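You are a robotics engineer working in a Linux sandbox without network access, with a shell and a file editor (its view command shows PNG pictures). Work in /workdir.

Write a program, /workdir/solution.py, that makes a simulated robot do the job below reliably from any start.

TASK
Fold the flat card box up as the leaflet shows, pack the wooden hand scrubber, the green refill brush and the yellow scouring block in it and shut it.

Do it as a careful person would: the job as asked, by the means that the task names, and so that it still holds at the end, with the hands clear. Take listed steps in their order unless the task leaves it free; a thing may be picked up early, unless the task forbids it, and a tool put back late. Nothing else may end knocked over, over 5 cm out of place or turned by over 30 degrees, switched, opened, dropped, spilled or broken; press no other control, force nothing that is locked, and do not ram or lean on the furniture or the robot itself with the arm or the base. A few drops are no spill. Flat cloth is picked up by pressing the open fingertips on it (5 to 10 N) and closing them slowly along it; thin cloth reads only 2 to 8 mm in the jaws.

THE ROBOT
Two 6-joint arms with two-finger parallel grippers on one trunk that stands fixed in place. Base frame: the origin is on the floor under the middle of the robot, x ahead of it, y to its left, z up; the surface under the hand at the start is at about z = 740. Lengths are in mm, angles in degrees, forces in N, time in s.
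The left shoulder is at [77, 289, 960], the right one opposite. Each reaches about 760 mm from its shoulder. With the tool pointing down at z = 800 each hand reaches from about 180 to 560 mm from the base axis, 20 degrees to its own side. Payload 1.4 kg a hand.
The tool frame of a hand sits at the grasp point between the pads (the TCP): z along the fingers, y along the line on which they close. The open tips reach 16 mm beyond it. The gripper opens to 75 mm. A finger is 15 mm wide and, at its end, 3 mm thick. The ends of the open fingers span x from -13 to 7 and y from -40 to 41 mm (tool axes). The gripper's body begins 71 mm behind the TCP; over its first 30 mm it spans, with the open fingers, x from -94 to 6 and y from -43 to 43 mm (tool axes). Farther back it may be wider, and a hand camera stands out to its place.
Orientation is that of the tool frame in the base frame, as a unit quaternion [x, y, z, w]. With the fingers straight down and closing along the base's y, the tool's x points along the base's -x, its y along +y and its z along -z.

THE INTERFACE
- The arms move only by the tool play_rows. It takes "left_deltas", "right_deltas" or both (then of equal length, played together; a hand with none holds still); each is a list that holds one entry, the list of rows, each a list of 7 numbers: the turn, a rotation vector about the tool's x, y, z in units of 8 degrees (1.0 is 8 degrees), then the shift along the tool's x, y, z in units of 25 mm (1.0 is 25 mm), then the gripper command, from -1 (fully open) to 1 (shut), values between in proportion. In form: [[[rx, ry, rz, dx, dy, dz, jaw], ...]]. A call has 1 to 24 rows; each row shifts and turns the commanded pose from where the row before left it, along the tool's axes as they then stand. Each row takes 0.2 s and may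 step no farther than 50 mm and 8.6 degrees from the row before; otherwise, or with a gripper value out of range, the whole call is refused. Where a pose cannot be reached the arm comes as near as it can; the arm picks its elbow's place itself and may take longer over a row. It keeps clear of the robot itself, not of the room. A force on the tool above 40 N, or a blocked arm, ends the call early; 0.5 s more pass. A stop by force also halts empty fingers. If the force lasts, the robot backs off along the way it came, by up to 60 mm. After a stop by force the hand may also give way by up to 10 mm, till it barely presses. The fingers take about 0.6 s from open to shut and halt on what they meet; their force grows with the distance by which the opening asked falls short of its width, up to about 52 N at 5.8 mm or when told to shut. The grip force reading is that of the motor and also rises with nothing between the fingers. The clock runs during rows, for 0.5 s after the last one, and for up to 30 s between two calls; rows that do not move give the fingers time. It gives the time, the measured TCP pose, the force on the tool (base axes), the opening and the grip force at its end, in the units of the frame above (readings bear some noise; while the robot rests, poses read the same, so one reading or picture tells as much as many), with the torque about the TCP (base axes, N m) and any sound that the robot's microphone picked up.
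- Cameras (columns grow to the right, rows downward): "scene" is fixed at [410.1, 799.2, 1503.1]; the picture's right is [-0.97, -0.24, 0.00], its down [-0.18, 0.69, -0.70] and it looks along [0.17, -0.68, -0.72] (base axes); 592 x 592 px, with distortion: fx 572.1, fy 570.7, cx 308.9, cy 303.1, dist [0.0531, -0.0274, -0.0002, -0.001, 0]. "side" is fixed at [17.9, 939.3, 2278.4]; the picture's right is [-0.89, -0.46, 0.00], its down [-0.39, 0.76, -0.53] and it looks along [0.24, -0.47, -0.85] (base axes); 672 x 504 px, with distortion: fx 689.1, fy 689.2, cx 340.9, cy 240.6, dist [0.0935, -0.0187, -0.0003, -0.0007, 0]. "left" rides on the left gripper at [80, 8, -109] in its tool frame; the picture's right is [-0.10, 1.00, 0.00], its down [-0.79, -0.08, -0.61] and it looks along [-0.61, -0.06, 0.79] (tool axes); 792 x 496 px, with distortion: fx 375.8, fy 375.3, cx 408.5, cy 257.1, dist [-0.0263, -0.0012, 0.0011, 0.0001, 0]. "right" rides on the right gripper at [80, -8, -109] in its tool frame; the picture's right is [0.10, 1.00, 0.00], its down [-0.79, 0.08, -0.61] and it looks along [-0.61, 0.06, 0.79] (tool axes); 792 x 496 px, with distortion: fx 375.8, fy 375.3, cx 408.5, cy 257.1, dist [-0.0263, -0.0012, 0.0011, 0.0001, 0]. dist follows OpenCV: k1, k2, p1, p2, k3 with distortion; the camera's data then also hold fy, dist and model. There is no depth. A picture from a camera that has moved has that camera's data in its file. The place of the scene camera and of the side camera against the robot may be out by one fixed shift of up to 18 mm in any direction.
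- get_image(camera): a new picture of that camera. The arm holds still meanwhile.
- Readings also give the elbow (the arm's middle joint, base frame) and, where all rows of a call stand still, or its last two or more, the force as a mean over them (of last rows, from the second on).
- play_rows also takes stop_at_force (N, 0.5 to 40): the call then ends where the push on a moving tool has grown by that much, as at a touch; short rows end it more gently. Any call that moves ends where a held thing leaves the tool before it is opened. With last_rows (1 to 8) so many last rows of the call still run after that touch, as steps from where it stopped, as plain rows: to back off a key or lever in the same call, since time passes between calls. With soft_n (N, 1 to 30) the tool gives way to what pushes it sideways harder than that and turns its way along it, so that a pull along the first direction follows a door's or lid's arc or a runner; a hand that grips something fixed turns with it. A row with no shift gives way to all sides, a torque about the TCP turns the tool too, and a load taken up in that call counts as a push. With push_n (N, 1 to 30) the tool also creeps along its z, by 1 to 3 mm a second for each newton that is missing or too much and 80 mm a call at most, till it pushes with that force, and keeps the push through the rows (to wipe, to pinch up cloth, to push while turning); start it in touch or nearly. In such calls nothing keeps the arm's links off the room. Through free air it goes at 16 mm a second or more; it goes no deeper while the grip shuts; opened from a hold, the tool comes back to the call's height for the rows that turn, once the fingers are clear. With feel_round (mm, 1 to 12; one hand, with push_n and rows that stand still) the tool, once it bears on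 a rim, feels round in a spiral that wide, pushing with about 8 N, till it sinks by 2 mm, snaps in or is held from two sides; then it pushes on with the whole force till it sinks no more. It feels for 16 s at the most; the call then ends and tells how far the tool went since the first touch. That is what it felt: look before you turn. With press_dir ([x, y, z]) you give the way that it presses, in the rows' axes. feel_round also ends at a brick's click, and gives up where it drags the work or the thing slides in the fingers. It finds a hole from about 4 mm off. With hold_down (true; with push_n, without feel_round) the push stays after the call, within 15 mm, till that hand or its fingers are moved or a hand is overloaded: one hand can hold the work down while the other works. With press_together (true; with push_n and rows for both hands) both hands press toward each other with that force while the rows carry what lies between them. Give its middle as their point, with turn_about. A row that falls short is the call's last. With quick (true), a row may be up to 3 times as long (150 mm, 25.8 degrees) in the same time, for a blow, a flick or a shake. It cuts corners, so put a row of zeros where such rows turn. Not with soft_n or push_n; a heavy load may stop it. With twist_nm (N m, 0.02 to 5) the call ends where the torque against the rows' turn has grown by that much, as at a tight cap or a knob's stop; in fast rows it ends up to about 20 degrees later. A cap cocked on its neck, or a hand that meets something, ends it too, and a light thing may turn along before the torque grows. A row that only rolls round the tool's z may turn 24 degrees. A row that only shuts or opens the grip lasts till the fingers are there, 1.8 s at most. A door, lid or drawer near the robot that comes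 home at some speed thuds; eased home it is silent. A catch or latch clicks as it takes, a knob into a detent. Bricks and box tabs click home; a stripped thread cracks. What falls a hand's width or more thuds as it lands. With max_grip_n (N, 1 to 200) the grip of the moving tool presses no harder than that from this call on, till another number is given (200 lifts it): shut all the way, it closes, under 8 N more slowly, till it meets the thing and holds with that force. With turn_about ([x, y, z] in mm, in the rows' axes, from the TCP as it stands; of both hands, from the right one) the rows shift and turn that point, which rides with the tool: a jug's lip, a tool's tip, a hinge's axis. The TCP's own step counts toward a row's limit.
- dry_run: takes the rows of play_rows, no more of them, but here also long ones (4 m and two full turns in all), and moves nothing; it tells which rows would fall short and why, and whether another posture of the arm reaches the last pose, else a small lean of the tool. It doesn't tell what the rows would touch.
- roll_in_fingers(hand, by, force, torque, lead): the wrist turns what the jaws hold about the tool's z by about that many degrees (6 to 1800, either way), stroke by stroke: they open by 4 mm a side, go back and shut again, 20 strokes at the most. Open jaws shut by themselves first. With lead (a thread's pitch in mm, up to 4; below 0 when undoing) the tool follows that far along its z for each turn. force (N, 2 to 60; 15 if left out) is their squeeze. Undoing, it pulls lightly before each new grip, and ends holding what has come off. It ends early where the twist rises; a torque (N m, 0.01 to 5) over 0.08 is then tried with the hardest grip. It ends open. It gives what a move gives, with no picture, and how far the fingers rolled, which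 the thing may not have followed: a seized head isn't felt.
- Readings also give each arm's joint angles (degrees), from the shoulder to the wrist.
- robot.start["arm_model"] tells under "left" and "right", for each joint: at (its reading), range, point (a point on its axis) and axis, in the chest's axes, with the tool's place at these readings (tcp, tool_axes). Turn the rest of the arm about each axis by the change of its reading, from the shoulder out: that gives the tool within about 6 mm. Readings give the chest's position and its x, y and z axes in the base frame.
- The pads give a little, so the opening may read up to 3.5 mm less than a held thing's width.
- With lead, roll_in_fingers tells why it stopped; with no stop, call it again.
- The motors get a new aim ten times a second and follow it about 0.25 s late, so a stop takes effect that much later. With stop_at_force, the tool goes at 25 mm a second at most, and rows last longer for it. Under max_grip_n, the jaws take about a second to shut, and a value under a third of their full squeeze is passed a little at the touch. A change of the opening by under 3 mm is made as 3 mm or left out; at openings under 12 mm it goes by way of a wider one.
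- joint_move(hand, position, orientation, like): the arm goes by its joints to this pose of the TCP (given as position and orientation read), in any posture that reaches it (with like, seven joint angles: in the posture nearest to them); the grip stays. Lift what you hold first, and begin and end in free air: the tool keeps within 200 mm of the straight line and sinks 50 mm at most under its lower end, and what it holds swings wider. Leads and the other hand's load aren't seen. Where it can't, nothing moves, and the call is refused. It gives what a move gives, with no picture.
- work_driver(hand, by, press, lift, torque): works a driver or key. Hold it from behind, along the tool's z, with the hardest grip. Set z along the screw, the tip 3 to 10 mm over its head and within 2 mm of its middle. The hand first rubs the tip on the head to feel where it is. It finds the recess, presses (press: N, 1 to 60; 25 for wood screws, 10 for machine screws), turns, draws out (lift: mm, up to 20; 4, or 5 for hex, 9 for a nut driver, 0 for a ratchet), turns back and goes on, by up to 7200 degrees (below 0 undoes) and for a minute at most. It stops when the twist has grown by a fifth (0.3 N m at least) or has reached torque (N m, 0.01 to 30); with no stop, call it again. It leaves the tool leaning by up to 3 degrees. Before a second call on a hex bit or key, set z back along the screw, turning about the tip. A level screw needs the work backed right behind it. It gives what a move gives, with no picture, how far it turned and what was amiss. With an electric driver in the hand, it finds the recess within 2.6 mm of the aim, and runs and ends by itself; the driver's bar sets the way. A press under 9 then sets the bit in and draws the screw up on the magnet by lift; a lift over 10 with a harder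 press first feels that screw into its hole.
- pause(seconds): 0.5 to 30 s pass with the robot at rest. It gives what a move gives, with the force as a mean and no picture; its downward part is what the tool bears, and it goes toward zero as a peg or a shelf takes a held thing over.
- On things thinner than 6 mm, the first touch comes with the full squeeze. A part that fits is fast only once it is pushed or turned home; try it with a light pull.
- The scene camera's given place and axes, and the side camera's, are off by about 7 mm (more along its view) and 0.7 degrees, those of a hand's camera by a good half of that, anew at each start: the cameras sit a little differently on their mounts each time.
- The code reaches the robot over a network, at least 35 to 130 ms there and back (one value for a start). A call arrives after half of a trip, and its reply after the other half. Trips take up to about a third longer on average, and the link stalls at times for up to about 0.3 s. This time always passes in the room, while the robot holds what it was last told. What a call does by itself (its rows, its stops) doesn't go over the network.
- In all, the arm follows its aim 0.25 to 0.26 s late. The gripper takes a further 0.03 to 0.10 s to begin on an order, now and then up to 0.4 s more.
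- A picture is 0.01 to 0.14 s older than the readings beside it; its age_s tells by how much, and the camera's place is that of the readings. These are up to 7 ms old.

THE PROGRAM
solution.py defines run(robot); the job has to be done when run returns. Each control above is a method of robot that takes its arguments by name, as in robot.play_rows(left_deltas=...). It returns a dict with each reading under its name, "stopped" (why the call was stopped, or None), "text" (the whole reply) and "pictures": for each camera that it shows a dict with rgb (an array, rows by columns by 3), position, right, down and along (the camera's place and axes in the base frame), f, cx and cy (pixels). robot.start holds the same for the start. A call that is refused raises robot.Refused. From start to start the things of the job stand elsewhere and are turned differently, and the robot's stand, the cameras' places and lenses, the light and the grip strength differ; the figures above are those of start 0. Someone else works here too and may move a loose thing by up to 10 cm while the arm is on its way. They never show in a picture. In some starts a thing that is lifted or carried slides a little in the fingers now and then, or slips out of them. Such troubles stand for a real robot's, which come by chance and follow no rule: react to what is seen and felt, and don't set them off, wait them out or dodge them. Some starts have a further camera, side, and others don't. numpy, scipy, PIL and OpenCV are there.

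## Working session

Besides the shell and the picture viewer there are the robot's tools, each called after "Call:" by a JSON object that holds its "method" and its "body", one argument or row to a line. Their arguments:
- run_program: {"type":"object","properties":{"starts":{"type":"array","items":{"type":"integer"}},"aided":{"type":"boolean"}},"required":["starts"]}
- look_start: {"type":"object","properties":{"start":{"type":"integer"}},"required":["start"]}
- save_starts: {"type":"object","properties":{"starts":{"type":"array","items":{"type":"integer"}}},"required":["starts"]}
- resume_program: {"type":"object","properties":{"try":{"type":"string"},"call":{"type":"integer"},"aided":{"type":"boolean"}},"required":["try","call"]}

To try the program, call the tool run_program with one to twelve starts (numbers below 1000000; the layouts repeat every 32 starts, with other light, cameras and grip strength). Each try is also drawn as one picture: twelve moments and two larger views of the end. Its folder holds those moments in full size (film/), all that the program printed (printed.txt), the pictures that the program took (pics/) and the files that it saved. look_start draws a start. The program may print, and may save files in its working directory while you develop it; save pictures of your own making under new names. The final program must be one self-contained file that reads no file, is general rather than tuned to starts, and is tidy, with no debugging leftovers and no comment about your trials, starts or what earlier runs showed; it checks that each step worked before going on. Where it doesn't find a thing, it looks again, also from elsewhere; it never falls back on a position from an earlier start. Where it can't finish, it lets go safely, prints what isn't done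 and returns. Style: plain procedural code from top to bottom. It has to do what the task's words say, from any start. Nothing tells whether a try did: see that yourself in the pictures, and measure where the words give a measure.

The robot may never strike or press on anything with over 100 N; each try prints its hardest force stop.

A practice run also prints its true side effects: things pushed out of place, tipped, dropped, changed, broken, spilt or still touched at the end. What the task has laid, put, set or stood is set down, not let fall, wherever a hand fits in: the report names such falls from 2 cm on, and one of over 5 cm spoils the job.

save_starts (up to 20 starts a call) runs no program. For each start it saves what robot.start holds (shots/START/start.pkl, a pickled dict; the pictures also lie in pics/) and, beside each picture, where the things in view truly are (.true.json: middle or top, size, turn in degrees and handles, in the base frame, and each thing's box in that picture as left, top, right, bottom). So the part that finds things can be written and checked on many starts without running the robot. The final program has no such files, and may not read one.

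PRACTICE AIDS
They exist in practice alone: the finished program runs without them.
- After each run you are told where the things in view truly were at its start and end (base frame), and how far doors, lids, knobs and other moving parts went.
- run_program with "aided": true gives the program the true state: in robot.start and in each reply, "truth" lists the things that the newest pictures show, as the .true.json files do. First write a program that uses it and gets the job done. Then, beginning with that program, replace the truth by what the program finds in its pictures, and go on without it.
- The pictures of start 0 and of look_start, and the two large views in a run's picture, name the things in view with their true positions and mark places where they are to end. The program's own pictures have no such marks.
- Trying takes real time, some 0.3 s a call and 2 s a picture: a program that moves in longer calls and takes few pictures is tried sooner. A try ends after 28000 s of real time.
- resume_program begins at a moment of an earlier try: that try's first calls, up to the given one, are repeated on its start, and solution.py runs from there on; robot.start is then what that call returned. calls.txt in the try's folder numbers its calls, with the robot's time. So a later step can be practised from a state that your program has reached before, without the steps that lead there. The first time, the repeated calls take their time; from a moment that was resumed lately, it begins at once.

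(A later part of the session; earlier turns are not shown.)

View /tmp/a.png

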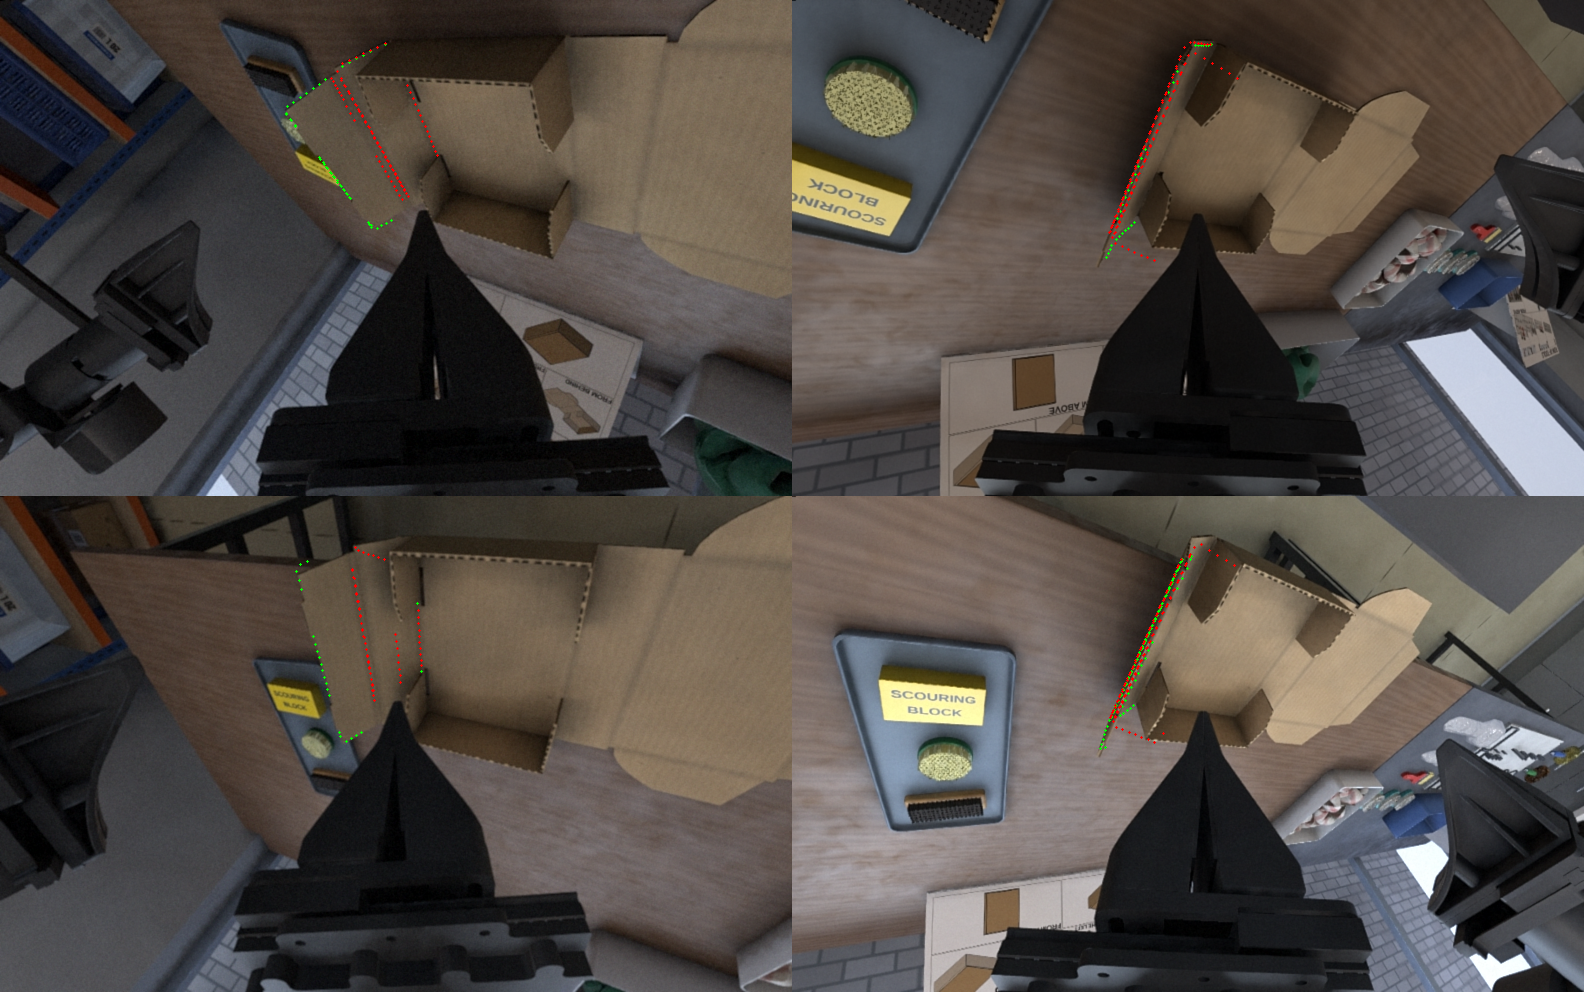

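```bash
cd /workdir/dev; sed -n 168,240p ../runs/063_start23/log.txt | cut -c1-230; echo ======; sed -n 190,232p ../runs/063_start31/log.txt | cut -c1-260
```

```text
  #63 look 0.93 at 390 111 -7 err [-10.3   0.4  -0.4] LS=90 RS=90 LF=86(90) RF=84 LB=91(87) RB=93 FW=90 WT=84(87) IW=96(93) BW=32 LW=85 RW=91
CHECKPOINT 7 1270.2 real 1937 cpu 81 ['247472', '195964']
== lid flap 0 left [18.   0.2 28.9  0.3] -0.52
  #64 glance right 45/87 at 390 110 -7 err [-9.9 -0.6 -0.2]
    holds tip [16.9  4.8  6.2] F [ 1. -1. 23.]
  #65 glance left 74/92 at 394 108 -7 err [-6.2 -2.3 -0.7]
 [1N 2.0] [1N 2.1] [1N 2.1] [3N 2.1] [3N 2.0] [3N 2.0] [3N 2.1] [3N 2.1]    led tip [  0.6 154.  191.4] F [-1.  3.  2.]
  #66 look 0.90 at 389 112 -6 err [-9.9  1.7 -0.6] LS=90 RS=90 LF=86(90) RF=84(90) LB=91(87) RB=93 FW=90 WT=84(87) IW=96(93) BW=27 LID=12(3) FL=46(49) LW=88 RW=89
CHECKPOINT 8 1346.6 real 2053 cpu 85 ['247472', '195968']
spot yellow scouring block 0 0
spot yellow scouring block 0.98 [ 445.1 -231. ]
== pack yellow scouring block right [ -9.2   0.  -49.2  45.   -0. ] -0.01
  glance at yellow scouring block 0.98 [2.7 3.6] -0.026625452136150928
    down -2.7 gap 71.0 tip [  91.6 -331.5    2.1] F [ 0. -0.  6.]
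    grip 44.5 tip [  89.8 -331.8    2.7] F [1. 1. 5.]
  #67 glance right 37/49 at 389 112 -6 err [-10.2   0.5  -0.3]
    down -0.3 gap 44.5 tip [-42.1   7.9   3.6] F [0. 2. 6.]
    packed 0.98 tip [-42.8   6.7  70.7] F [-2. -5. -1.]
spot green refill brush 0 0
spot green refill brush 0.6 [ 532.2 -183. ]
spot green refill brush 0.92 [ 532.9 -181.7]
== pack green refill brush right [-20.9   0.1 -22.8  62.9  -0. ] -0.07
  glance at green refill brush 0.94 [-3.4 -5.3] 2.1582812669591607
    down -3.6 gap 75.0 tip [ 168.5 -282.2    2.3] F [-1.  0.  5.]
    grip 47.5 tip [ 168.3 -280.3    2.7] F [ 0. -1.  3.]
  #68 glance right 35/62 at 391 114 -6 err [-6.6  1.9  0.2]
    down -1.7 gap 47.4 tip [26.9 31.8  3.2] F [-1.  1.  7.]
    packed 0.91 tip [25.8 34.4 70.5] F [-0. -0.  0.]
spot wooden hand scrubber 0 0
spot wooden hand scrubber 0.7 [ 601.3 -151.5]
spot wooden hand scrubber 0.68 [ 612.7 -143.1]
spot wooden hand scrubber 0.68 [331.1 180.7]
spot wooden hand scrubber 0.91 [ 604.8 -150.5]
== pack wooden hand scrubber right [-24.7   4.7 -32.9 -64.9  -0.1] -0.38
  glance at wooden hand scrubber 0.89 [11.6 13.1] 3.821075054135475
    down 4.2 gap 57.8 tip [ 250.2 -226.    12.9] F [-2. -0.  2.]
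    grip 31.4 tip [ 246.5 -228.6    7.1] F [-5. -2.  0.]
  #69 glance right 37/56 at 388 113 -6 err [-9.  -0.1 -0.6]
    down -2.5 gap 31.4 tip [ 27.5 -22.9   5. ] F [0. 3. 9.]
    packed 0.92 tip [ 28.  -23.4  74. ] F [-1. -1. -2.]
CHECKPOINT 9 1499.4 real 2251 cpu 93 ['247472', '195968']
  in place lid -3.39
  place [390 110  -8] -3.43
  place [390 110 -24] -4.62
  place [390 110   8] -3.22
  place [370  70 -16] -3.52
  place [370  70   0] -3.22
  place [370 150 -16] -4.12
  place [370 150   0] -3.32
  place [410  70 -16] -3.82
  place [410  70   0] -3.22
  place [410 150 -16] -4.44
  route [387.9 112.6  -6.4] [390 110   8] [ 0.5 -1.  -0.7] [89. 90. 92. 93. 95. 96. 94. 90. 85. 80. 75. 70.]
  carry left right side [30.  -0.2 -0.1  0.6] 2 -0.0
  #70 glance left 29/49 at 390 116 -6 err [-7.4  3.3 -0.2]
 [0N 2.0] [1N 2.0]    led tip [94.   1.6 27.1] F [ 7. -4. -1.]
  #71 look 0.96 at 384 105 8 err [-10.1  -0.9  -0.5] LS=90 RS=90 LF=86(90) RF=84 LB=91(87) RB=93 FW=90 WT=84(87) IW=96(93) BW=31(34) LID=7(2) FL=46(49) LW=85 RW=88
PRINT the lid is out of reach
  #72 look 0.96 at 386 106 8 err [-8.4  0.  -0.4] LS=90 RS=90 LF=86(90) RF=84 LB=91(87) RB=93 FW=90 WT=84(87) IW=96(93) BW=32(34) LID=6(2) FL=47 LW=85(88) RW=89
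  in place lid -2.75
  place [390 110  -8] -2.9
  place [390 110 -24] -4.55
  place [390 110   8] -2.75
  place [370  70 -16] -3.04
  place [370  70   0] -2.75
  place [370 150 -16] -4.02
  place [370 150   0] -2.81
  place [410  70 -16] -3.51
  place [410  70   0] -2.75
  place [410 150 -16] -4.37
PRINT the lid is out of reach
  #73 look 0.96 at 386 105 8 err [-8.8 -0.4 -0.4] LS=90 RS=90 LF=86(90) RF=84 LB=91(87) RB=93 FW=90 WT=84(87) IW=96(93) BW=33 LID=4 FL=48 LW=85(88) RW=90
  in place lid -2.6
======
CHECKPOINT 7 1376.6 real 2029 cpu 97 ['250452', '244128']
== lid flap 0 left [18.   0.5 27.8  1. ] -0.51
  #72 glance right 52/71 at 385 113 -7 err [-17.    0.3  -0.2]
    holds tip [ 5.2 -9.   2.8] F [-2. -1. 24.]
  #73 glance left 106/130 at 388 114 -11 err [-14.3   1.2  -3.9]
 [1N 2.4] [1N 2.4] [3N 2.4] [3N 2.4] [3N 2.4] [4N 2.1] [4N 2.4] [5N 2.4]    led tip [  6.1 152.  190.9] F [-3.  1. -0.]
  #74 look 0.91 at 389 112 -7 err [-11.5  -2.1  -0.9] LS=90 RS=90 LF=83(90) RF=87 LB=90(86) RB=95 FW=90 WT=84(80) IW=96(99) BW=38(41) LID=29(25) FL=44 LW=96(98) RW=89
CHECKPOINT 8 1450.1 real 2150 cpu 101 ['250452', '244152']
spot yellow scouring block 0 0
spot yellow scouring block 0.98 [ 427.1 -150.9]
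== pack yellow scouring block right [ -9.8  -0.3 157.1   9.2  -0. ] -0.02
  glance at yellow scouring block 0.97 [3.3 1.6] -179.45666719171513
    down -3.3 gap 70.8 tip [  68.5 -256.6    1.7] F [ 0. -0.  5.]
    grip 44.7 tip [  66.  -257.3    1.7] F [ 0. -0.  5.]
  #75 glance right 40/46 at 389 113 -6 err [-11.4  -0.9  -0. ]
    down -0.4 gap 44.7 tip [-42.4   8.2   3.7] F [0. 2. 6.]
    packed 0.98 tip [-42.8   6.2  72.7] F [ 0. -1. -2.]
spot green refill brush 0 0
spot green refill brush 0.6 [ 515.3 -139. ]
spot green refill brush 0.93 [ 517.3 -136.6]
== pack green refill brush right [-22.3  -0.5 -47.6  49.2  -0. ] -0.08
  glance at green refill brush 0.92 [-1.5 -0.6] -1.34481509553458
    down -3.9 gap 75.0 tip [ 148.4 -237.6    2.4] F [-1.  0.  3.]
    grip 47.1 tip [ 148.7 -236.8    2.7] F [0. 0. 4.]
  #76 glance right 31/53 at 389 114 -6 err [-9.8  0.1 -0.2]
    down -0.9 gap 47.1 tip [25.1 31.6  4.4] F [-1. -1.  5.]
    packed 0.89 tip [22.8 32.  70.9] F [ 0. -1. -2.]
spot wooden hand scrubber 0 0
spot wooden hand scrubber 0.68 [ 594.8 -138.8]
spot wooden hand scrubber 0.72 [ 611.1 -136.4]
spot wooden hand scrubber 0.77 [432.3  18.4]
spot wooden hand scrubber 0.96 [ 597.9 -132.6]
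== pack wooden hand scrubber right [ -4.    8.  138.4   8.7  -0. ] -0.7
  glance at wooden hand scrubber 0.63 [10.3 -2.8] -167.25327859840976
    down -12.1 gap 57.9 tip [ 213.2 -233.    -3.9] F [-2. -1.  6.]
    grip 0.0 tip [ 218.6 -233.     7.7] F [ 0.  0. -1.]
PRINT the wooden hand scrubber is not between the fingers
  ODD None stopped in row 23 (right hand): the arm was blocked; the commanded pose is now the measured one []
      ['<lambda>', 'pack_all', 'look', 'travel', 'follow'] (array([-30.5,  -1.3,  96.7,  69. ,  90.2,   0.3]), [0.2, 0.0, -0.7]) (array([34.5, 68.8,  1.9, 88.1, 52.8, 46.2]), [0.1, -0.2, 0.0])
PRINT the right arm was held up. Not done: packing, shutting the lid
```

```bash
cd /workdir/dev; cat e_pack.py
```

```text
# ---------------------------------------------------------------- packing

def in_box(lies):
    return (np.abs(apply(inv(blank_pose()), lies[:3, 3])[:2]) < (90, 68)).all()


def things_distance(points, but):
    """From the outlines of the other things."""
    least = 1e3
    for name, (length, width, *_) in ITEMS.items():
        if name != but:
            radius = width / 2 * (length == width)
            X = np.abs(apply(inv(S[name]), points)[..., :2]) - [length / 2 - radius, width / 2 - radius]
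            least = np.minimum(least, norm(np.maximum(X, 0)) - radius)
    return least


def wide_gap(name, lies):
    return ITEMS[name][1] + (16 if in_box(lies) else 26)


def item_poses(name, lies, P):
    """The grasp, down on what the thing lies on, there and where it is to go, and the thing's pose there. The
    parameters: the tool's lean along the thing and across it, its roll at either place, which for a thing that is
    not round is one of two, and how far toward an end it grips."""
    length, width, place, yaw = ITEMS[name]
    rolls = P[..., 2:4] if length == width else 180. * (np.abs(P[..., 2:4]) > 90)
    height = np.abs(P[..., 0]) / 11 + wide_gap(name, lies) / 2 * np.abs(sind(P[..., 1]))
    grasp = shift(vec(P[..., 4] * (length - width), 0, height)) @ ry(P[..., 0]) @ rx(P[..., 1]) @ DOWN @ shift(-TIP)
    packed = blank_pose() @ shift([*place, CARD]) @ rz(yaw + rolls[..., 1])
    return lies @ rz(rolls[..., 0]) @ grasp, packed @ grasp, packed


def plan_item(h, name, lies):
    gap = wide_gap(name, lies)

    def poses(P):
        take, put, _ = item_poses(name, lies, P)
        return np.concatenate([take, shift(35 * UP) @ take, shift(72 * UP) @ put, put], -3)

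    def cost(P):
        tips = apply(item_poses(name, lies, P)[0], TIP + np.outer([-1, 1], [0, gap / 2 + 2, 0]))
        return ((P / [80, 15, 1e4, 1e4, 1])**2).sum(1) + np.maximum(7 - things_distance(tips, name).min(1), 0) / 4

    P, value = plan_stroke(h, poses, [gap, gap, ITEMS[name][1], ITEMS[name][1] + 12], None, (-45, -12, -180, -180, -.55),
                           (45, 12, 180, 180, .55), cost, ['tray'])
    return value, h, P


def shove_poses(name, goal, P):
    """The shut fingertips behind a thing, and where they have pushed it to the goal. The parameters: leans and roll."""
    lies = S[name]
    way = (goal - lies[:3, 3]) / norm(goal - lies[:3, 3])
    half = (prism(*ITEMS[name][:2], 0, 20) @ lies[:3, :3].T @ way).max()
    behind = half + 12 + np.maximum(P[..., :2] @ way[:2], 0)[..., None] / 4
    points = np.concatenate([lies[:3, 3] - behind * way, goal - (behind - 10) * way], -2)
    return shift(points + 10 * UP) @ leaning(P) @ shift(-TIP)


def plan_shove(h, name, goal):
    P, value = plan_stroke(h, lambda P: shove_poses(name, goal, P), 0, None, (-55, -55, -180), (55, 55, 180),
                           lambda P: (norm(P[:, :2]) / 90)**2, ['tray'])
    return value, h, P


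def shove(name, goal, h, P):
    start, end = shove_poses(name, goal, P[None])
    park(OTHER[h])
    travel(h, joints(h, stand_off(h, shift(25 * UP) @ start, 25)), 0)
    go(h, shift(25 * UP) @ start, exact=True)
    go(h, start, exact=True)
    go(h, end, step=6)
    show('shoved', h, TIP, h)
    go(h, shift(35 * UP) @ between(end, start, .1))


def touch_down(h, T):
    """Lowers the hand till it bears on something. Gives its height over this pose."""
    go(h, shift(26 * UP) @ T, step=12, exact=True)
    go(h, shift(-7 * UP) @ T, step=4)
    height = (true_pose(h) - T)[2, 3]
    show('down %.1f gap %.1f' % (height, opening(h)), h)
    unload(h)
    return height


def check_grip(h, name):
    if opening(h) < 12:
        S['fallen'][name] = True
        S[name] = shift(apply(true_pose(h), TIP) * [1, 1, 0] + TABLE * UP)
        raise Setback(f'the {name} has slipped from the fingers')


def release(h, T):
    set_gap(h, opening(h) + 14)
    go(h, shift(70 * UP) @ T)


def take_hold(name, h, P):
    """Looks at the thing once more from close by and grips it low down. Later attempts are less particular."""
    length, width, *_ = ITEMS[name]
    particular = S['attempt'] % 4 < 2
    travel(h, joints(h, stand_off(h, item_poses(name, S[name], P)[0], 65)), 75)
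    share, lies = spot_item(take_view(h), name, 25)
    debug('  glance at', name, round(share, 2), share and (lies - S[name])[:2, 3], share and turn_of(lies @ inv(S[name]))[2])
    turned = 0
    if share > .55:
        turned = wrap(2 * turn_of(lies @ inv(S[name]))[2]) / 2 * (length != width)
        S[name] = shift((lies - S[name])[:3, 3]) @ S[name] @ rz(turned)
    if abs(turned) > 15 or share <= .55 and S['attempt'] % 4 < 3:
        raise Setback(f'the {name} is no longer where it was')
    set_gap(h, wide_gap(name, S[name]))
    if touch_down(h, item_poses(name, S[name], P)[0]) > 11 and particular:
        raise Setback(f'a finger came down on the {name}')
    send(h, [S[h]['command']] * 10, [0], max_grip_n=25)
    show('grip %.1f' % opening(h), h)
    if abs(opening(h) - width) > (4.5 if particular else 14):
        raise Setback(f'the {name} is not between the fingers')


def pack(name, h, P):
    """Takes a thing to its place in the box; if that is not ready for it, it goes back where it lay."""
    park(OTHER[h])
    take_hold(name, h, P)
    lies = S[name]
    take, put, _ = item_poses(name, lies, P)
    try:
        go(h, shift(30 * UP) @ take, step=10)
        check_grip(h, name)
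        if not in_box(lies):
            travel(h, joints(h, shift(70 * UP) @ between(take, put, .3)))
            check_grip(h, name)
            approach(h, shift(72 * UP) @ put, 0, None)
            check_grip(h, name)
        _, put, S[name] = item_poses(name, lies, P)
        height = touch_down(h, put)
        check_grip(h, name)
        if height > 26:
            go(h, shift(72 * UP) @ put)
            raise Setback(f'the {name} could not be set down')
    except Setback:
        check_grip(h, name)
        travel(h, joints(h, shift(35 * UP) @ take))
        touch_down(h, take)
        release(h, take)
        S[name] = lies
        raise
    release(h, put)
    if name in S['fallen']:
        S['fallen'][name] = False
    S['vacant'] += [lies[:3, 3]] * (not in_box(lies))
    share, _ = spot_item(take_view(h), name, 25)
    show('packed %.2f' % share, h, TIP)
    if share < .45:
        raise Setback(f'the {name} is not to be seen at its place')


def best_grasp(name, lies):
    return max((plan_item(h, name, lies) for h in HANDS), key=first)


def pack_next(name):
    """Works on a thing and tells whether it is packed. One that has fallen into the box is put right, if the fingers
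    get at it. One that no hand can take as it lies is first shoved to where another one lay."""
    try:
        find_item(name)
    except Setback as setback:
        if not in_box(S[name]):
            raise
        print(f'{setback}; it was last over the box')
        return True
    value, h, P = best_grasp(name, S[name])
    debug('== pack', name, h, P, round(value, 2))
    if in_box(S[name]) and not (S['fallen'].get(name) and value > GOOD and S['attempt'] < 4):
        return True
    ways = [goal - S[name][:3, 3] for goal in S['vacant'] if value < GOOD]
    for way in sorted((way for way in ways if 30 < norm(way) < 220), key=norm):
        if best_grasp(name, shift(way) @ S[name])[0] > max(value + .3, -1.2):
            shoving, *how = max((plan_shove(h, name, S[name][:3, 3] + way) for h in HANDS), key=first)
            debug('  shove', how, round(shoving, 2))
            if shoving > POOR:
                shove(name, S[name][:3, 3] + way, *how)
                S[name] = shift(way) @ S[name]
                return False
    if value < POOR:
        raise Setback(f'no hand can take the {name} into the box')
    pack(name, h, P)
    return True
```

```bash
cd /workdir/dev; cat b_move.py; sed -n 95,274p c_model.py
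```

```text
# ---------------------------------------------------------------- moving

def read_pose(h):
    T = shift(S['reply'][h + '_position'])
    T[:3, :3] = Rotation.from_quat(S['reply'][h + '_orientation']).as_matrix()
    return T


def listen(reply):
    S['clicks'] += str(reply.get('heard')).count('click')


def read(reply):
    """Takes in a reply; the pose reading refines the rounded joint angles."""
    S['reply'] = reply
    listen(reply)
    for h in HANDS:
        q = np.delete(reply[h + '_joint angles'], 2)
        T, T0 = read_pose(h), fk(h, q)
        miss = np.r_[(T - T0)[:3, 3], np.radians(turn_of(T @ inv(T0)))]
        weight = np.repeat([10, 1000], 3)
        A = np.vstack([np.radians(jacobian(h, q, np.zeros(3))) * weight[:, None], np.eye(6) * 30])
        S[h]['q'] = q + np.linalg.lstsq(A, np.r_[miss * weight, np.zeros(6)], rcond=None)[0]


def relax(h):
    """Commands the pose in which the arm stands: after a stop its last command is unknown."""
    hand, reply = S[h], S['reply']
    hand['command'], hand['load'] = hand['q'].copy(), np.zeros(6)
    try:
        read(S['robot'].joint_move(hand=h, position=list(reply[h + '_position']),
                                   orientation=list(reply[h + '_orientation']), like=list(reply[h + '_joint angles'])))
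    except S['robot'].Refused:
        debug('REFUSED')
        read(S['robot'].pause(seconds=.5))


def send(h, commands, gaps=None, retries=3, **options):
    """Plays joint commands, one a row (more where the step is long), with the openings in mm. A stop ends the
    push of both arms, so it is taken up again: by this arm only if that was not what held it up."""
    hand, rows, path = S[h], [], [S[h]['command']]
    for i, q in enumerate(commands):
        q = np.clip(q, LIMITS[:, 0] + [1, 1, -9, 1, 1, 1], LIMITS[:, 1] - 1)
        step = inv(fk(h, path[-1])) @ fk(h, q)
        n = int(max(norm(step[:3, 3]) / 42, norm(turn_of(step)) / 7.5)) + 1
        path += list(np.linspace(path[-1], q, n + 1)[1:])
        if gaps is not None:
            hand['gap'] = float(gaps[min(i, len(gaps) - 1)])
        T = fk(h, path[-n - 1:])
        for step in inv(T[:-1]) @ T[1:]:
            rows.append(np.r_[turn_of(step) / 8, step[:3, 3] / 25, 1 - hand['gap'] / 37.5].tolist())
    for i in range(0, len(rows), 24):
        hand['command'] = path[min(i + 24, len(rows))]
        read(S['robot'].play_rows(**{h + '_deltas': [rows[i:i + 24]]}, **options))
        debug_reply()
        stopped, text = S['reply']['stopped'] or '', S['reply']['text']
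        if stopped or 'out of reach' in text:
            harmless = 'held thing' in stopped or OTHER[h] + ' hand' in stopped if stopped else 'from this posture' in text
            for arm in (OTHER[h], h):
                wanted, load, share = S[arm]['command'], S[arm]['load'], .8 if arm + ' hand): the force' in stopped else 1
                relax(arm)
                if retries and (harmless or arm != h):
                    send(arm, [wanted - (1 - share) * load] * 2, retries=retries - 1)
                    S[arm]['load'] = share * load
            if not (harmless and retries):
                raise Setback(f'the {h} arm was held up')


def load_for(h, q, force, point=TIP):
    """The joints' deflection with which a point of the tool pushes with this force."""
    return (np.asarray(force, float)[..., None] * jacobian(h, q, point)[..., :3, :]).sum(-2) / STIFFNESS


def follow(h, path, gaps=None, load=0., tail=2):
    """Runs through joint positions, with the lag of friction and of a load added in advance."""
    hand, commands = S[h], []
    last = hand['q'] - FLEX * hand['load']
    drag = np.clip((hand['command'] - hand['q'] - hand['load']) / FRICTION, -1, 1)
    loads = np.broadcast_to(load, np.shape(path))
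    for q, load in zip(path, loads):
        drag = np.clip(drag + (q - last) / .15 + (load - hand['load']) / FRICTION, -1, 1)
        commands.append(q + FRICTION * drag + (1 + FLEX) * load)
        last, hand['load'] = q, load
    send(h, commands + commands[-1:] * tail, gaps)


def settle(h, q):
    """Takes out what is left of the lag, in free air."""
    hand = S[h]
    for _ in range(4):
        if norm(apply(fk(h, q), TIP) - apply(fk(h, hand['q']), TIP)) < 1.2:
            break
        miss, lag = q - hand['q'], hand['command'] - hand['q']
        command = np.where(lag * np.sign(miss) > .75 * FRICTION, hand['command'] + .9 * miss,
                           q + .85 * FRICTION * np.sign(miss))
        send(h, [np.where(np.abs(miss) < .08, hand['command'], command)] * 2)


def line(h, T, step=15):
    A = true_pose(h)
    swing = np.abs(joints(h, T) - joints(h, A))
    n = int(max(norm((T - A)[:3, 3]) / step, norm(turn_of(inv(A) @ T)) / 6, *swing[:4] / 3)) + 1
    return joints(h, between(A, T, np.arange(1, n + 1) / n))


def go(h, T, step=15, gap=None, force=(0, 0, 0), point=TIP, exact=False):
    """Moves along a straight line; a force builds up on the way, an earlier one fades."""
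    path = line(h, T, step)
    load = np.linspace(S[h]['load'], load_for(h, path[-1], force, point), len(path) + 1)[1:]
    follow(h, path, None if gap is None else [gap], load)
    if exact:
        settle(h, path[-1])


def slack(h, q):
    """The force at the fingertips that each joint's friction stands for."""
    return np.linalg.pinv(np.swapaxes(jacobian(h, q, TIP), -1, -2))[..., :3, :] * STIFFNESS * FRICTION


def split_load(h, q, load, point):
    """A load as a force at this point of the tool, and what that leaves over."""
    force = np.linalg.lstsq(load_for(h, q, np.eye(3), point).T, load, rcond=None)[0]
    return force, np.clip(load - load_for(h, q, force, point), -2, 2)


def lag(h, q, point):
    """How far a point of the tool is from where these joint angles would put it."""
    miss = apply(fk(h, q), point) - apply(fk(h, S[h]['q'] - FLEX * S[h]['load']), point)
    if norm(miss) > 30:
        raise Setback(f'the {h} hand is far off its path')
    return miss


def push(h, poses, ways, force, gaps=None, most=12., point=TIP, beside=(0, 0, 0)):
    """Moves through poses while pushing along these ways, and with a set force beside that. Gives the force that the
    lag at the end calls for."""
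    path = joints(h, poses)
    loads, steady = load_for(h, path, ways, point), load_for(h, path, beside, point)
    follow(h, path, gaps, force * loads + steady, tail=1)
    give = ways[-1] @ jacobian(h, path[-1], point)[:3] @ np.radians(loads[-1])
    force = np.clip(force + .8 * lag(h, path[-1], point) @ ways[-1] / give, 0, most)
    follow(h, path[-1:], None, force * loads[-1] + steady[-1], tail=1)
    return force


def servo(h, poses, gaps=None, most=12., down=99., gain=.8, point=TIP):
    """Moves through poses against a load, which is learnt from the lag and kept under most (N), downward
    under down."""
    path = joints(h, poses)
    force, rest = split_load(h, S[h]['q'], S[h]['load'], point)
    follow(h, path, gaps, load_for(h, path, force, point) + rest, tail=1)
    lag(h, path[-1], point)
    force, rest = split_load(h, path[-1], (1 + gain * FLEX) * S[h]['load'] + gain * (path[-1] - S[h]['q']), point)
    force[2] = max(force[2], -down)
    follow(h, path[-1:], None, load_for(h, path[-1], force * min(1, most / (norm(force) + 1e-6)), point) + rest, tail=1)
    debug(' [%.0fN %.1f]' % (norm(force), opening(h)), end='')


def set_gap(h, gap, grip=200):
    send(h, [S[h]['command']] * 5, [gap], max_grip_n=grip)


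def opening(h):
    return S['reply'][h + '_finger_gap']
FINGER_SECTIONS = [(15.5, -4.2, 6.8, 2.4), (-13, -26, 8.6, 7), (-29, -38.5, 9, 12), (-47, -62, 10, 19),
                   (-64, -94, 10, 27)]  # z, least x, most x, thickness
GRID = vec(*np.mgrid[100:1001:5, -600:751:5], TABLE)  # places on the table
TIP_BALLS = 18  # the first balls are those of the fingers' ends


def finger_section(z):
    sections = np.array(FINGER_SECTIONS[::-1])
    return [np.interp(z, sections[:, 0], sections[:, i]) for i in (1, 2, 3)]


def tool_balls(h):
    """Rows of middle, radius and the way in which the ball moves as the jaws open."""
    balls = []
    for z, n in ((12, 3), (0, 3), (-13, 3), (-28, 3), (-45, 4), (-63, 5)):
        x0, x1, thick = finger_section(z)
        r = thick / 2 + .5
        balls += [(x, s * thick / 2, z, r, s) for x in np.linspace(x0 + r, x1 - r, n) for s in (1, -1)]
    balls += [(x, y, -87, 18, 0) for x in (-78, -44, -10) for y in (-27, 0, 27)]
    balls += [(-44, 0, z, 31, 0) for z in (-115, -145, -175)]
    balls += [(x, 0, -120, 8, 0) for x in (0, 20, 40, 60)] + [(87, 8 * SIDE[h], -117, 18, 0)]
    return np.array(balls)


TOOL_BALLS = {h: tool_balls(h) for h in HANDS}
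LINK_BALLS = [(4, np.array([(64, 0, 0, 37)])), (3, np.array([(0, 0, 0, 44)])),
              (2, np.array([(0, 0, 0, 50)] + [(x, 0, 60, 38) for x in (40, 90, 140, 190)])),
              (1, np.array([(0, 0, z, 42) for z in (70, 135, 200)]))]


def arm_balls(h, q, gap):
    """Middles and radii."""
    F, tool = links(h, q + S[h]['cal'][:6]), TOOL_BALLS[h]
    middles = [apply(F[6], tool[:, :3] + vec(0, np.multiply.outer(gap, tool[:, 4]) / 2, 0))]
    middles += [apply(F[i], balls[:, :3]) for i, balls in LINK_BALLS]
    return np.concatenate(middles, -2) + S[h]['cal'][6:9], np.concatenate([tool[:, 3]] + [b[:, 3] for _, b in LINK_BALLS])


def box_distance(points, box=None, skip=()):
    least = np.full(points.shape[:-1], 1e6)
    for name, T in panel_poses(box).items():
        if name not in skip:
            outline = np.array(PANELS[name][3])
            X = apply(inv(T), points)
            X -= np.clip(X, np.r_[outline.min(0), 0], np.r_[outline.max(0), CARD])
            least = np.minimum(least, np.einsum('...i,...i', X, X))
    return np.sqrt(least)


def body_distance(points):
    """To the plate that carries the arms, and to the trunk below it."""
    plate = np.hypot(np.maximum(points[..., 0] - 196, 0), np.maximum(np.abs(points[..., 2] - 853) - 45, 0))
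    return np.minimum(plate, np.hypot(np.maximum(norm(points[..., :2]) - 120, 0), np.maximum(points[..., 2] - 853, 0)))


def cell_of(points):
    return (points[..., :2] - GRID[0, 0, :2]) / 5


def room_distance(points):
    """To the robot's body and to what stands on the table."""
    i, j = np.moveaxis(np.clip(cell_of(points) + .5, 0, np.array(GRID.shape[:2]) - 1).astype(int), -1, 0)
    least = body_distance(points)
    for height, beside in S['clutter']:
        least = np.minimum(least, np.hypot(beside[i, j], np.maximum(points[..., 2] - TABLE - height, 0)))
    return least


def arm_distance(points, balls):
    middles, radii = balls
    parts = np.array_split(points.reshape(-1, 3), points.size // 1000 + 1)
    return np.concatenate([(cdist(part, middles) - radii).min(1) for part in parts]).reshape(points.shape[:-1])


def other_arm(h):
    return arm_balls(OTHER[h], S[OTHER[h]]['q'], opening(OTHER[h]))


def clearance(h, q, gap, box=None, other=None, skip=(), tips=True):
    """Least distance of the arm from box, room and other arm. With tips False the fingers' ends may touch box and
    table, and with 'tray' among what to skip they may go in among the things there."""
    middles, radii = arm_balls(h, q, gap)
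    near, room = np.minimum(box_distance(middles, box, skip), middles[..., 2] - TABLE), room_distance(middles)
    near[..., :0 if tips else TIP_BALLS] = room[..., :TIP_BALLS * ('tray' in skip)] = 1e3
    apart = arm_distance(middles, other) - 12 if other else 1e3
    return (np.minimum(np.minimum(near, room), apart) - radii).min(-1)


RIM = {name: np.array([(*X, 0) for a, b in zip(outline, np.roll(outline, 1, 0))
                       for X in np.linspace(a, b, int(norm(b - a) / 40) + 1, endpoint=False)])
       for name, (*_, outline) in PANELS.items()}


def box_middle(box=None):
    """The centre of mass."""
    areas = {name: cv2.contourArea(np.float32(outline)) for name, (*_, outline) in PANELS.items()}
    return sum(areas[name] * apply(T, RIM[name].mean(0)) for name, T in panel_poses(box).items()) / sum(areas.values())


def box_room(box):
    """How far the box is from anything in the room, and from tipping over the table's edge."""
    rooms = [room_distance(apply(T, RIM[name])).min(-1) for name, T in panel_poses(box).items()]
    return np.min(rooms + [box_middle(box)[..., 0] - S['edge'] - 30], 0)


def search(score, low, high):
    """The best set of parameters within bounds, and its score; score takes many sets at once."""
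    rng = np.random.default_rng(S['attempt'])
    low, high = np.array(low, float), np.array(high, float)
    X = rng.uniform(low, high, (400, len(low)))
    for spread in (.2, .12, .08, .05, .03, .02):
        best = X[np.argsort(-score(X))[:8]]
        X = np.vstack([best, np.clip(np.repeat(best, 12, 0) + rng.normal(0, spread, (96, len(low))) * (high - low),
                                     low, high)])
    scores = score(X)
    return X[scores.argmax()], scores.max()


def merit(q, clear, wanted=12):
    """0 where the joints and the clearance leave enough to spare, about -1 where they leave nothing."""
    return np.minimum(margin(q) / 10 - 1, 0) + np.minimum(clear / wanted - 1, 0)


def stand_off(h, T, distance):
    """The pose so far back along the fingers; at the edge of its reach the hand tilts about the fingertips."""
    def poses(P):
        return backed(T, distance) @ shift(TIP) @ turn(P) @ shift(-TIP)

    def spare(P):
        q = joints(h, poses(P))
        middles, radii = arm_balls(h, q, 0)
        return np.minimum(margin(q) - 4, 0) + np.minimum((body_distance(middles) - radii).min(-1), 0) / 3

    if spare(np.zeros(3)) == 0:
        return backed(T, distance)
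    return poses(search(lambda P: spare(P) - norm(P) / 5, [-25] * 3, [25] * 3)[0])


def back_off(h, distance):
    go(h, stand_off(h, true_pose(h), distance))


PARKED = np.array([-30, 0, 95, 70, 90, 0.])


def travel(h, goal, gap=None):
    """Takes the arm through free air to these joint angles, by a detour where need be."""
    middles, radii = arm_balls(h, goal, 75)
    if 'holds' not in S[OTHER[h]] and (arm_distance(middles, other_arm(h)) - radii).min() < 45:
        park(OTHER[h])
    start, other = S[h]['q'], other_arm(h)
    gaps = {opening(h), opening(h) if gap is None else gap}
    rng = np.random.default_rng(0)

    def clear(q):
        return np.min([clearance(h, q, g, other=other) for g in gaps], 0)

    t = np.linspace(0, 1, 25)[:, None]
    rise = min(norm(middles - arm_balls(h, start, 75)[0]).max() / 3, 150) * t[:, 0]
    wanted = np.minimum(np.minimum(clear(start) + rise, clear(goal) + rise[::-1]) - 2, 25)
    routes = [np.broadcast_to(start, (25, 6)) + t * (goal - start)]
    for size in (4, 8, 16, 30, 45):
        if (clear(routes[0]) >= wanted).all():
            break
        bends = rng.normal(0, size, (2, 60, 1, 6))
        tries = routes[0] + 6 * t * (1 - t) * (bends[0] * t + bends[1] * (1 - t))
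        tries = np.concatenate([routes[0][None], np.clip(tries, LIMITS[:, 0] + 2, LIMITS[:, 1] - 2)])
        length = norm(np.diff(tries, axis=1)).sum(1)
        routes = tries[np.argsort(length / 100 - np.minimum(clear(tries) - wanted, 0).min(1))]
    debug_tight(h, clear(routes[0]), wanted)
    route = routes[0]
    along = np.r_[0, np.cumsum(np.abs(np.diff(route, axis=0)).max(1) + 1e-6)]
    n = int(along[-1] / 5) + 3
    at = along[-1] * (.6 * np.arange(1, n + 1) / n + .4 * sind(90 * np.arange(1, n + 1) / n)**2)
    follow(h, vec(*[np.interp(at, along, joint) for joint in route.T]), None if gap is None else [gap])


def park(h):
    if np.abs(S[h]['q'] - PARKED).max() > 4:
        travel(h, PARKED)
```

```bash
cd /workdir/dev; sed -n 60,197p a_geom.py; tail -25 ../runs/063_start31/calls.txt | cut -c1-220; ls ../runs/063_start31/pics | tail -5
```

```text
def rz(angle):
    return axis_turn(0, 1, angle)


def inv(T):
    return np.linalg.inv(T)


def apply(T, X):
    """Carries the points X (n x 3, or one) by T."""
    X = np.asarray(X, float)
    t = T[..., :3, 3] if X.ndim == 1 else T[..., None, :3, 3]
    return X @ np.swapaxes(T[..., :3, :3], -1, -2) + t


def between(A, B, t):
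    t = np.asarray(t, float)[..., None]
    return shift(t * (B - A)[:3, 3]) @ A @ turn(t * turn_of(inv(A) @ B))


def nudge(x, about):
    return shift(x[:3] + about) @ turn(x[3:6]) @ shift(-about)


def norm(v):
    return np.linalg.norm(v, axis=-1)


def cosd(a):
    return np.cos(np.radians(a))


def sind(a):
    return np.sin(np.radians(a))


def atand(y, x):
    return np.degrees(np.arctan2(y, x))


def wrap(a):
    return (a + 180) % 360 - 180


def first(items):
    return items[0]


def second(items):
    return items[1]


def join(*groups):
    return [np.concatenate(parts) for parts in zip(*groups)]


def leaning(P):
    """Tool orientations from rows of (lean toward x, lean toward y, roll): where the wrist goes."""
    return turn(vec(-P[..., 1], P[..., 0], 0)) @ rz(P[..., 2]) @ DOWN


def backed(T, distance):
    return T @ shift([0, 0, -distance])


DOWN = ry(180)


# ---------------------------------------------------------------- the arm

LIMITS = np.array([[-148, 173], [-88, 118], [25, 175], [-88, 88], [2, 178], [-118, 118]], float)
UPPER, FORE, WRIST, TOOL = 264., np.array([245., 0, 60]), 74., np.array([44., 0, 166.25])
FRICTION = np.array([.42, 1.3, .9, .85, .85, .65])  # degrees of lag at which a joint starts to move
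STIFFNESS = np.radians([80, 80, 80, 10, 10, 10]) * 1000  # N mm a degree
FLEX = .1  # share of a load's deflection that the links add to the motors'
TIP = np.array([1.3, 0, 15.5])  # between the fingertips, tool frame


def shoulder(h):
    return np.array([60., 300 * SIDE[h], 960])


def links(h, q):
    """Frames of the six joints and of the TCP."""
    s, q = SIDE[h], np.moveaxis(np.asarray(q, float), -1, 0)
    F = [shift(shoulder(h)) @ rz(-s * q[0])]
    F.append(F[-1] @ shift([20, 0, 0]) @ ry(q[1]))
    F.append(F[-1] @ shift([0, 0, UPPER]) @ ry(q[2] - 90))
    F.append(F[-1] @ shift(FORE) @ ry(q[3] - 90))
    F.append(F[-1] @ shift([0, 0, -WRIST]) @ rx(s * (q[4] - 90)))
    F.append(F[-1] @ rz(s * q[5]))
    return F + [F[-1] @ DOWN @ shift(TOOL)]


def fk(h, q):
    return links(h, q)[6]


def jacobian(h, q, point):
    """Shift (mm) and turn of a point of the tool for each radian of each joint."""
    F, s = links(h, q), SIDE[h]
    axes = [f[..., :3, i] * k for f, i, k in zip(F, (2, 1, 1, 1, 0, 2), (-s, 1, 1, 1, s, s))]
    shifts = [np.cross(axis, apply(F[6], point) - f[..., :3, 3]) for f, axis in zip(F, axes)]
    return np.concatenate([np.stack(shifts, -1), np.stack(axes, -1)], -2)


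def ik(h, T):
    s, w = SIDE[h], apply(T, -TOOL) - shoulder(h)
    heading = atand(w[..., 1], w[..., 0])
    L = rz(-heading) @ T
    roll = np.degrees(np.arcsin(np.clip(L[..., 1, 2], -1, 1)))
    pitch = atand(-L[..., 0, 2], -L[..., 2, 2])
    out = norm(w[..., :2]) - 20 + WRIST * sind(pitch)
    up = w[..., 2] + WRIST * cosd(pitch)
    d, fore = np.hypot(out, up), norm(FORE)
    q2 = atand(out, up) - np.degrees(np.arccos(np.clip((UPPER**2 + d * d - fore**2) / (2 * UPPER * d), -1, 1)))
    elbow = np.degrees(np.arccos(np.clip((UPPER**2 + fore**2 - d * d) / (2 * UPPER * fore), -1, 1)))
    q3 = 180 + atand(FORE[2], FORE[0]) - elbow - np.maximum(d - UPPER - fore, 0)
    M = rx(-roll) @ ry(-pitch) @ L @ DOWN
    return vec(-s * heading, q2, q3, pitch + 180 - q2 - q3, 90 + s * roll, s * atand(M[..., 1, 0], M[..., 0, 0]))


def margin(q):
    return np.minimum(q - LIMITS[:, 0], LIMITS[:, 1] - q).min(-1)


def true_pose(h, q=None, cal=None):
    """Where the TCP really is. cal holds the joints' offsets and the shifts of shoulder and tool."""
    cal = S[h]['cal'] if cal is None else cal
    q = S[h]['q'] - FLEX * S[h]['load'] if q is None else q
    return shift(cal[6:9]) @ fk(h, q + cal[:6]) @ shift(cal[9:])


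def joints(h, T):
    cal = S[h]['cal']
    return ik(h, shift(-cal[6:9]) @ T @ shift(-cal[9:])) - cal[:6]

881 1555.4 s play_rows
882 1555.5 s get_image
883 1558.7 s play_rows
884 1558.8 s get_image
885 1563.5 s play_rows
886 1563.6 s get_image
887 1565.7 s play_rows
888 1568.7 s play_rows
889 1569.7 s play_rows
890 1570.7 s play_rows
891 1571.7 s play_rows
892 1572.7 s play_rows
893 1577.2 s play_rows
894 1578.4 s play_rows
895 1583.6 s play_rows
896 1584.8 s play_rows
897 1586.0 s play_rows
898 1588.0 s play_rows
899 1593.9 s play_rows
900 1594.7 s joint_move
901 1595.7 s play_rows
902 1596.8 s joint_move
903 1598.0 s play_rows
904 1599.2 s play_rows
905 1604.6 s play_rows
945_right.png
947_right.json
947_right.png
949_right.json
949_right.png
```

```bash
cd /workdir/runs; for d in 063*; do echo $d; grep -A3 "== pack wooden\|  shove" $d/log.txt | grep -v "^--\|spot\|grip" | cut -c1-150; done; for d in 06[13]*; do echo -n "$d "; grep -h "look" $d/log.txt | grep "FL=" | head -1 | grep -o "BW=.*"; done
```

```text
063_start13
== pack wooden hand scrubber right [-13.7   0.7  66.9 -37.1  -0. ] -0.03
  glance at wooden hand scrubber 0.86 [4.  1.4] 0.2067454939775772
    down -2.2 gap 57.7 tip [  61.8 -217.2    3.4] F [-0.  2.  6.]
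063_start17
063_start18
== pack wooden hand scrubber right [ -5.9   3.5 180.   76.2  -0. ] -0.06
  glance at wooden hand scrubber 0.94 [ 5.3 -3.3] 178.61561870207706
    down -2.8 gap 57.9 tip [  46.  -316.4    3.5] F [-2. -1.  9.]
  shove ['right', array([ 47. , -28.1,  63.8])] -1.26
  ODD None None ["right hand out of reach, approached as far as the arm can: row 1 (row 1: the arm would meet the robot's body; short by 5.0 mm and 0.
PRINT the right arm was held up
  #73 look 0.88 at 385 106 -8 err [ 9.9 -0.7 -0.1] LS=90 RS=90 LF=84(90) RF=88 LB=88 RB=91 FW=90 WT=84(81) IW=96 BW=36 LID=24 FL=45 LW=91 RW=90
  shove ['right', array([ 46.9, -28.3,  61.7])] -1.24
  ODD None None ["right hand out of reach, approached as far as the arm can: row 21 (row 21: the arm would meet the robot's body; short by 5.0 mm and 
PRINT the right arm was held up
  #74 look 0.89 at 385 105 -8 err [ 9.  -1.3  0. ] LS=90 RS=90 LF=84(90) RF=88 LB=88 RB=91 FW=90 WT=84(81) IW=96 BW=35 LID=24 FL=45 LW=91 RW=90
  shove ['right', array([ 48.2, -25.9,  61. ])] -1.35
  ODD None None ["right hand out of reach, approached as far as the arm can: row 18 (row 18: the arm would meet the robot's body; short by 9.0 mm and 
PRINT the right arm was held up
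  #75 look 0.91 at 384 106 -8 err [ 8.5 -0.3 -0.1] LS=90 RS=90 LF=84(90) RF=88 LB=88 RB=91 FW=90 WT=84(81) IW=96 BW=35 LID=24 FL=45 LW=91 RW=89
  shove ['right', array([ 48.6, -24.7,  68.4])] -1.29
  ODD None None ["right hand out of reach, approached as far as the arm can: row 21 (row 21: the arm would meet the robot's body; short by 5.0 mm and 
PRINT the right arm was held up
  #76 look 0.89 at 385 106 -8 err [ 8.9  0.2 -0. ] LS=90 RS=90 LF=84(90) RF=88 LB=88 RB=91 FW=90 WT=84(81) IW=96 BW=35 LID=24(22) FL=45 LW=91 RW=87(91
  shove ['right', array([ 47.9, -27. ,  67. ])] -1.32
  ODD None None ["right hand out of reach, approached as far as the arm can: row 21 (row 21: the arm would meet the robot's body; short by 7.0 mm and 
PRINT the right arm was held up
  #77 look 0.87 at 384 107 -8 err [ 7.9 -0.1  0.1] LS=90 RS=90 LF=84(90) RF=88 LB=88 RB=91 FW=90 WT=84(81) IW=96 BW=37 LID=23 FL=45 LW=91 RW=91
  shove ['right', array([ 49.9,   4.1, -85.6])] -0.89
    shoved err [8.1 0.2 0.1] LF=90 WT=81 tip [ -74.4 -307.8   20.5] F [-3. -0.  4.]
== pack yellow scouring block right [  -7.2   -0.1 -157.9  -42.3   -0. ] -0.01
063_start21
== pack wooden hand scrubber right [ 17.7   6.6  68.2 154.    0.2] -0.81
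  glance at wooden hand scrubber 0.96 [3.3 0. ] 0.8321273019562138
    down 3.4 gap 57.9 tip [ -62.6 -413.9   12.4] F [-0.  2. 12.]
  shove ['right', array([ 3.5, -0.2, 72.4])] -0.0
    shoved err [-0.3 -3.2 -0.4] LF=90 RF=90 WT=81 LID=21 tip [ -86.7 -310.7   15.7] F [ 1.  3. -2.]
== pack yellow scouring block left [ -31.6    7.4  138.3 -134.8   -0.3] -1.98
063_start23
== pack wooden hand scrubber right [-24.7   4.7 -32.9 -64.9  -0.1] -0.38
  glance at wooden hand scrubber 0.89 [11.6 13.1] 3.821075054135475
    down 4.2 gap 57.8 tip [ 250.2 -226.    12.9] F [-2. -0.  2.]
063_start25
== pack wooden hand scrubber right [  10.8  -12.   -24.2 -139.4   -0.2] -6.9
  shove ['right', array([-26.2,   0.2, 110.8])] -0.08
    shoved err [-4.7  1.6  1. ] WT=80 IW=99 BW=40 LID=23 tip [ 263.  -357.4   12.5] F [ 5.  1. -1.]
== pack wooden hand scrubber right [ -16.3    0.9 -108.3  -31.8   -0.1] -0.05
  glance at wooden hand scrubber 0.94 [4.5 9.6] -0.21704874705751917
    down -3.6 gap 57.7 tip [ 228.9 -354.3    2.3] F [2. 0. 4.]
063_start29
== pack wooden hand scrubber right [-20.3   0.7 -40.3  20.8  -0.1] -0.07
  glance at wooden hand scrubber 0.91 [1.7 5.6] -0.364807938968871
    down -3.1 gap 58.0 tip [ 193.6 -150.1    3.1] F [-3. -1.  3.]
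063_start3
063_start30
== pack wooden hand scrubber right [-15.7  10.6 -20.5 -62.1   0.1] -1.44
  shove ['right', array([-15.2,  -3.8, -96.8])] -0.03
    shoved err [-12.   -1.8  -0.4] LF=90 RF=90 WT=80 IW=99 LID=15 tip [ 195.5 -237.3   13.6] F [ 4.  2. -1.]
== pack wooden hand scrubber right [-14.1   0.8  20.7 -63.9  -0. ] -0.03
  glance at wooden hand scrubber 0.95 [-0.7  9.2] 0.35143599627599653
    down -1.9 gap 57.7 tip [ 164.5 -237.9    3.8] F [0. 0. 4.]
063_start31
== pack wooden hand scrubber right [ -4.    8.  138.4   8.7  -0. ] -0.7
  glance at wooden hand scrubber 0.63 [10.3 -2.8] -167.25327859840976
    down -12.1 gap 57.9 tip [ 213.2 -233.    -3.9] F [-2. -1.  6.]
063_start35
063_start37
== pack wooden hand scrubber right [-34.3  -0.6   2.1  78.5  -0.1] -0.19
  glance at wooden hand scrubber 0.94 [ -2.2 -11.1] -1.6664483043161935
    down -4.7 gap 57.7 tip [ 274.1 -275.9    2.7] F [-6. -2.  4.]
061_start10 BW=36 LID=20 FL=46 LW=91 RW=94
061_start16 BW=37 LID=20 FL=44 LW=88 RW=89
061_start18 061_start23 061_start25 061_start28 BW=38 LID=28(25) FL=46 LW=92 RW=90
061_start32 BW=37 LID=22 FL=44 LW=91 RW=91
061_start35 061_start37 BW=34 LID=28(21) FL=44(46) LW=90(93) RW=88
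061_start40 BW=37 LID=23(20) FL=45 LW=93 RW=91
061_start41 BW=37 LID=22 FL=44 LW=89 RW=100
061_start6 BW=39 LID=28 FL=44 LW=88 RW=90
063_start13 BW=39 LID=22 FL=48 LW=39(90) RW=91
063_start17 063_start18 BW=34 LID=26(22) FL=44 LW=90 RW=90
063_start21 BW=37 LID=24(22) FL=44 LW=88 RW=93
063_start23 BW=27 LID=12(3) FL=46(49) LW=88 RW=89
063_start25 BW=38 LID=26(24) FL=46 LW=92 RW=91
063_start29 BW=36 LID=18(16) FL=45 LW=89 RW=89
063_start3 063_start30 BW=35 LID=19(15) FL=45 LW=96 RW=90
063_start31 BW=38(41) LID=29(25) FL=44 LW=96(98) RW=89
063_start35 063_start37 BW=38 LID=20 FL=45 LW=92 RW=93
```

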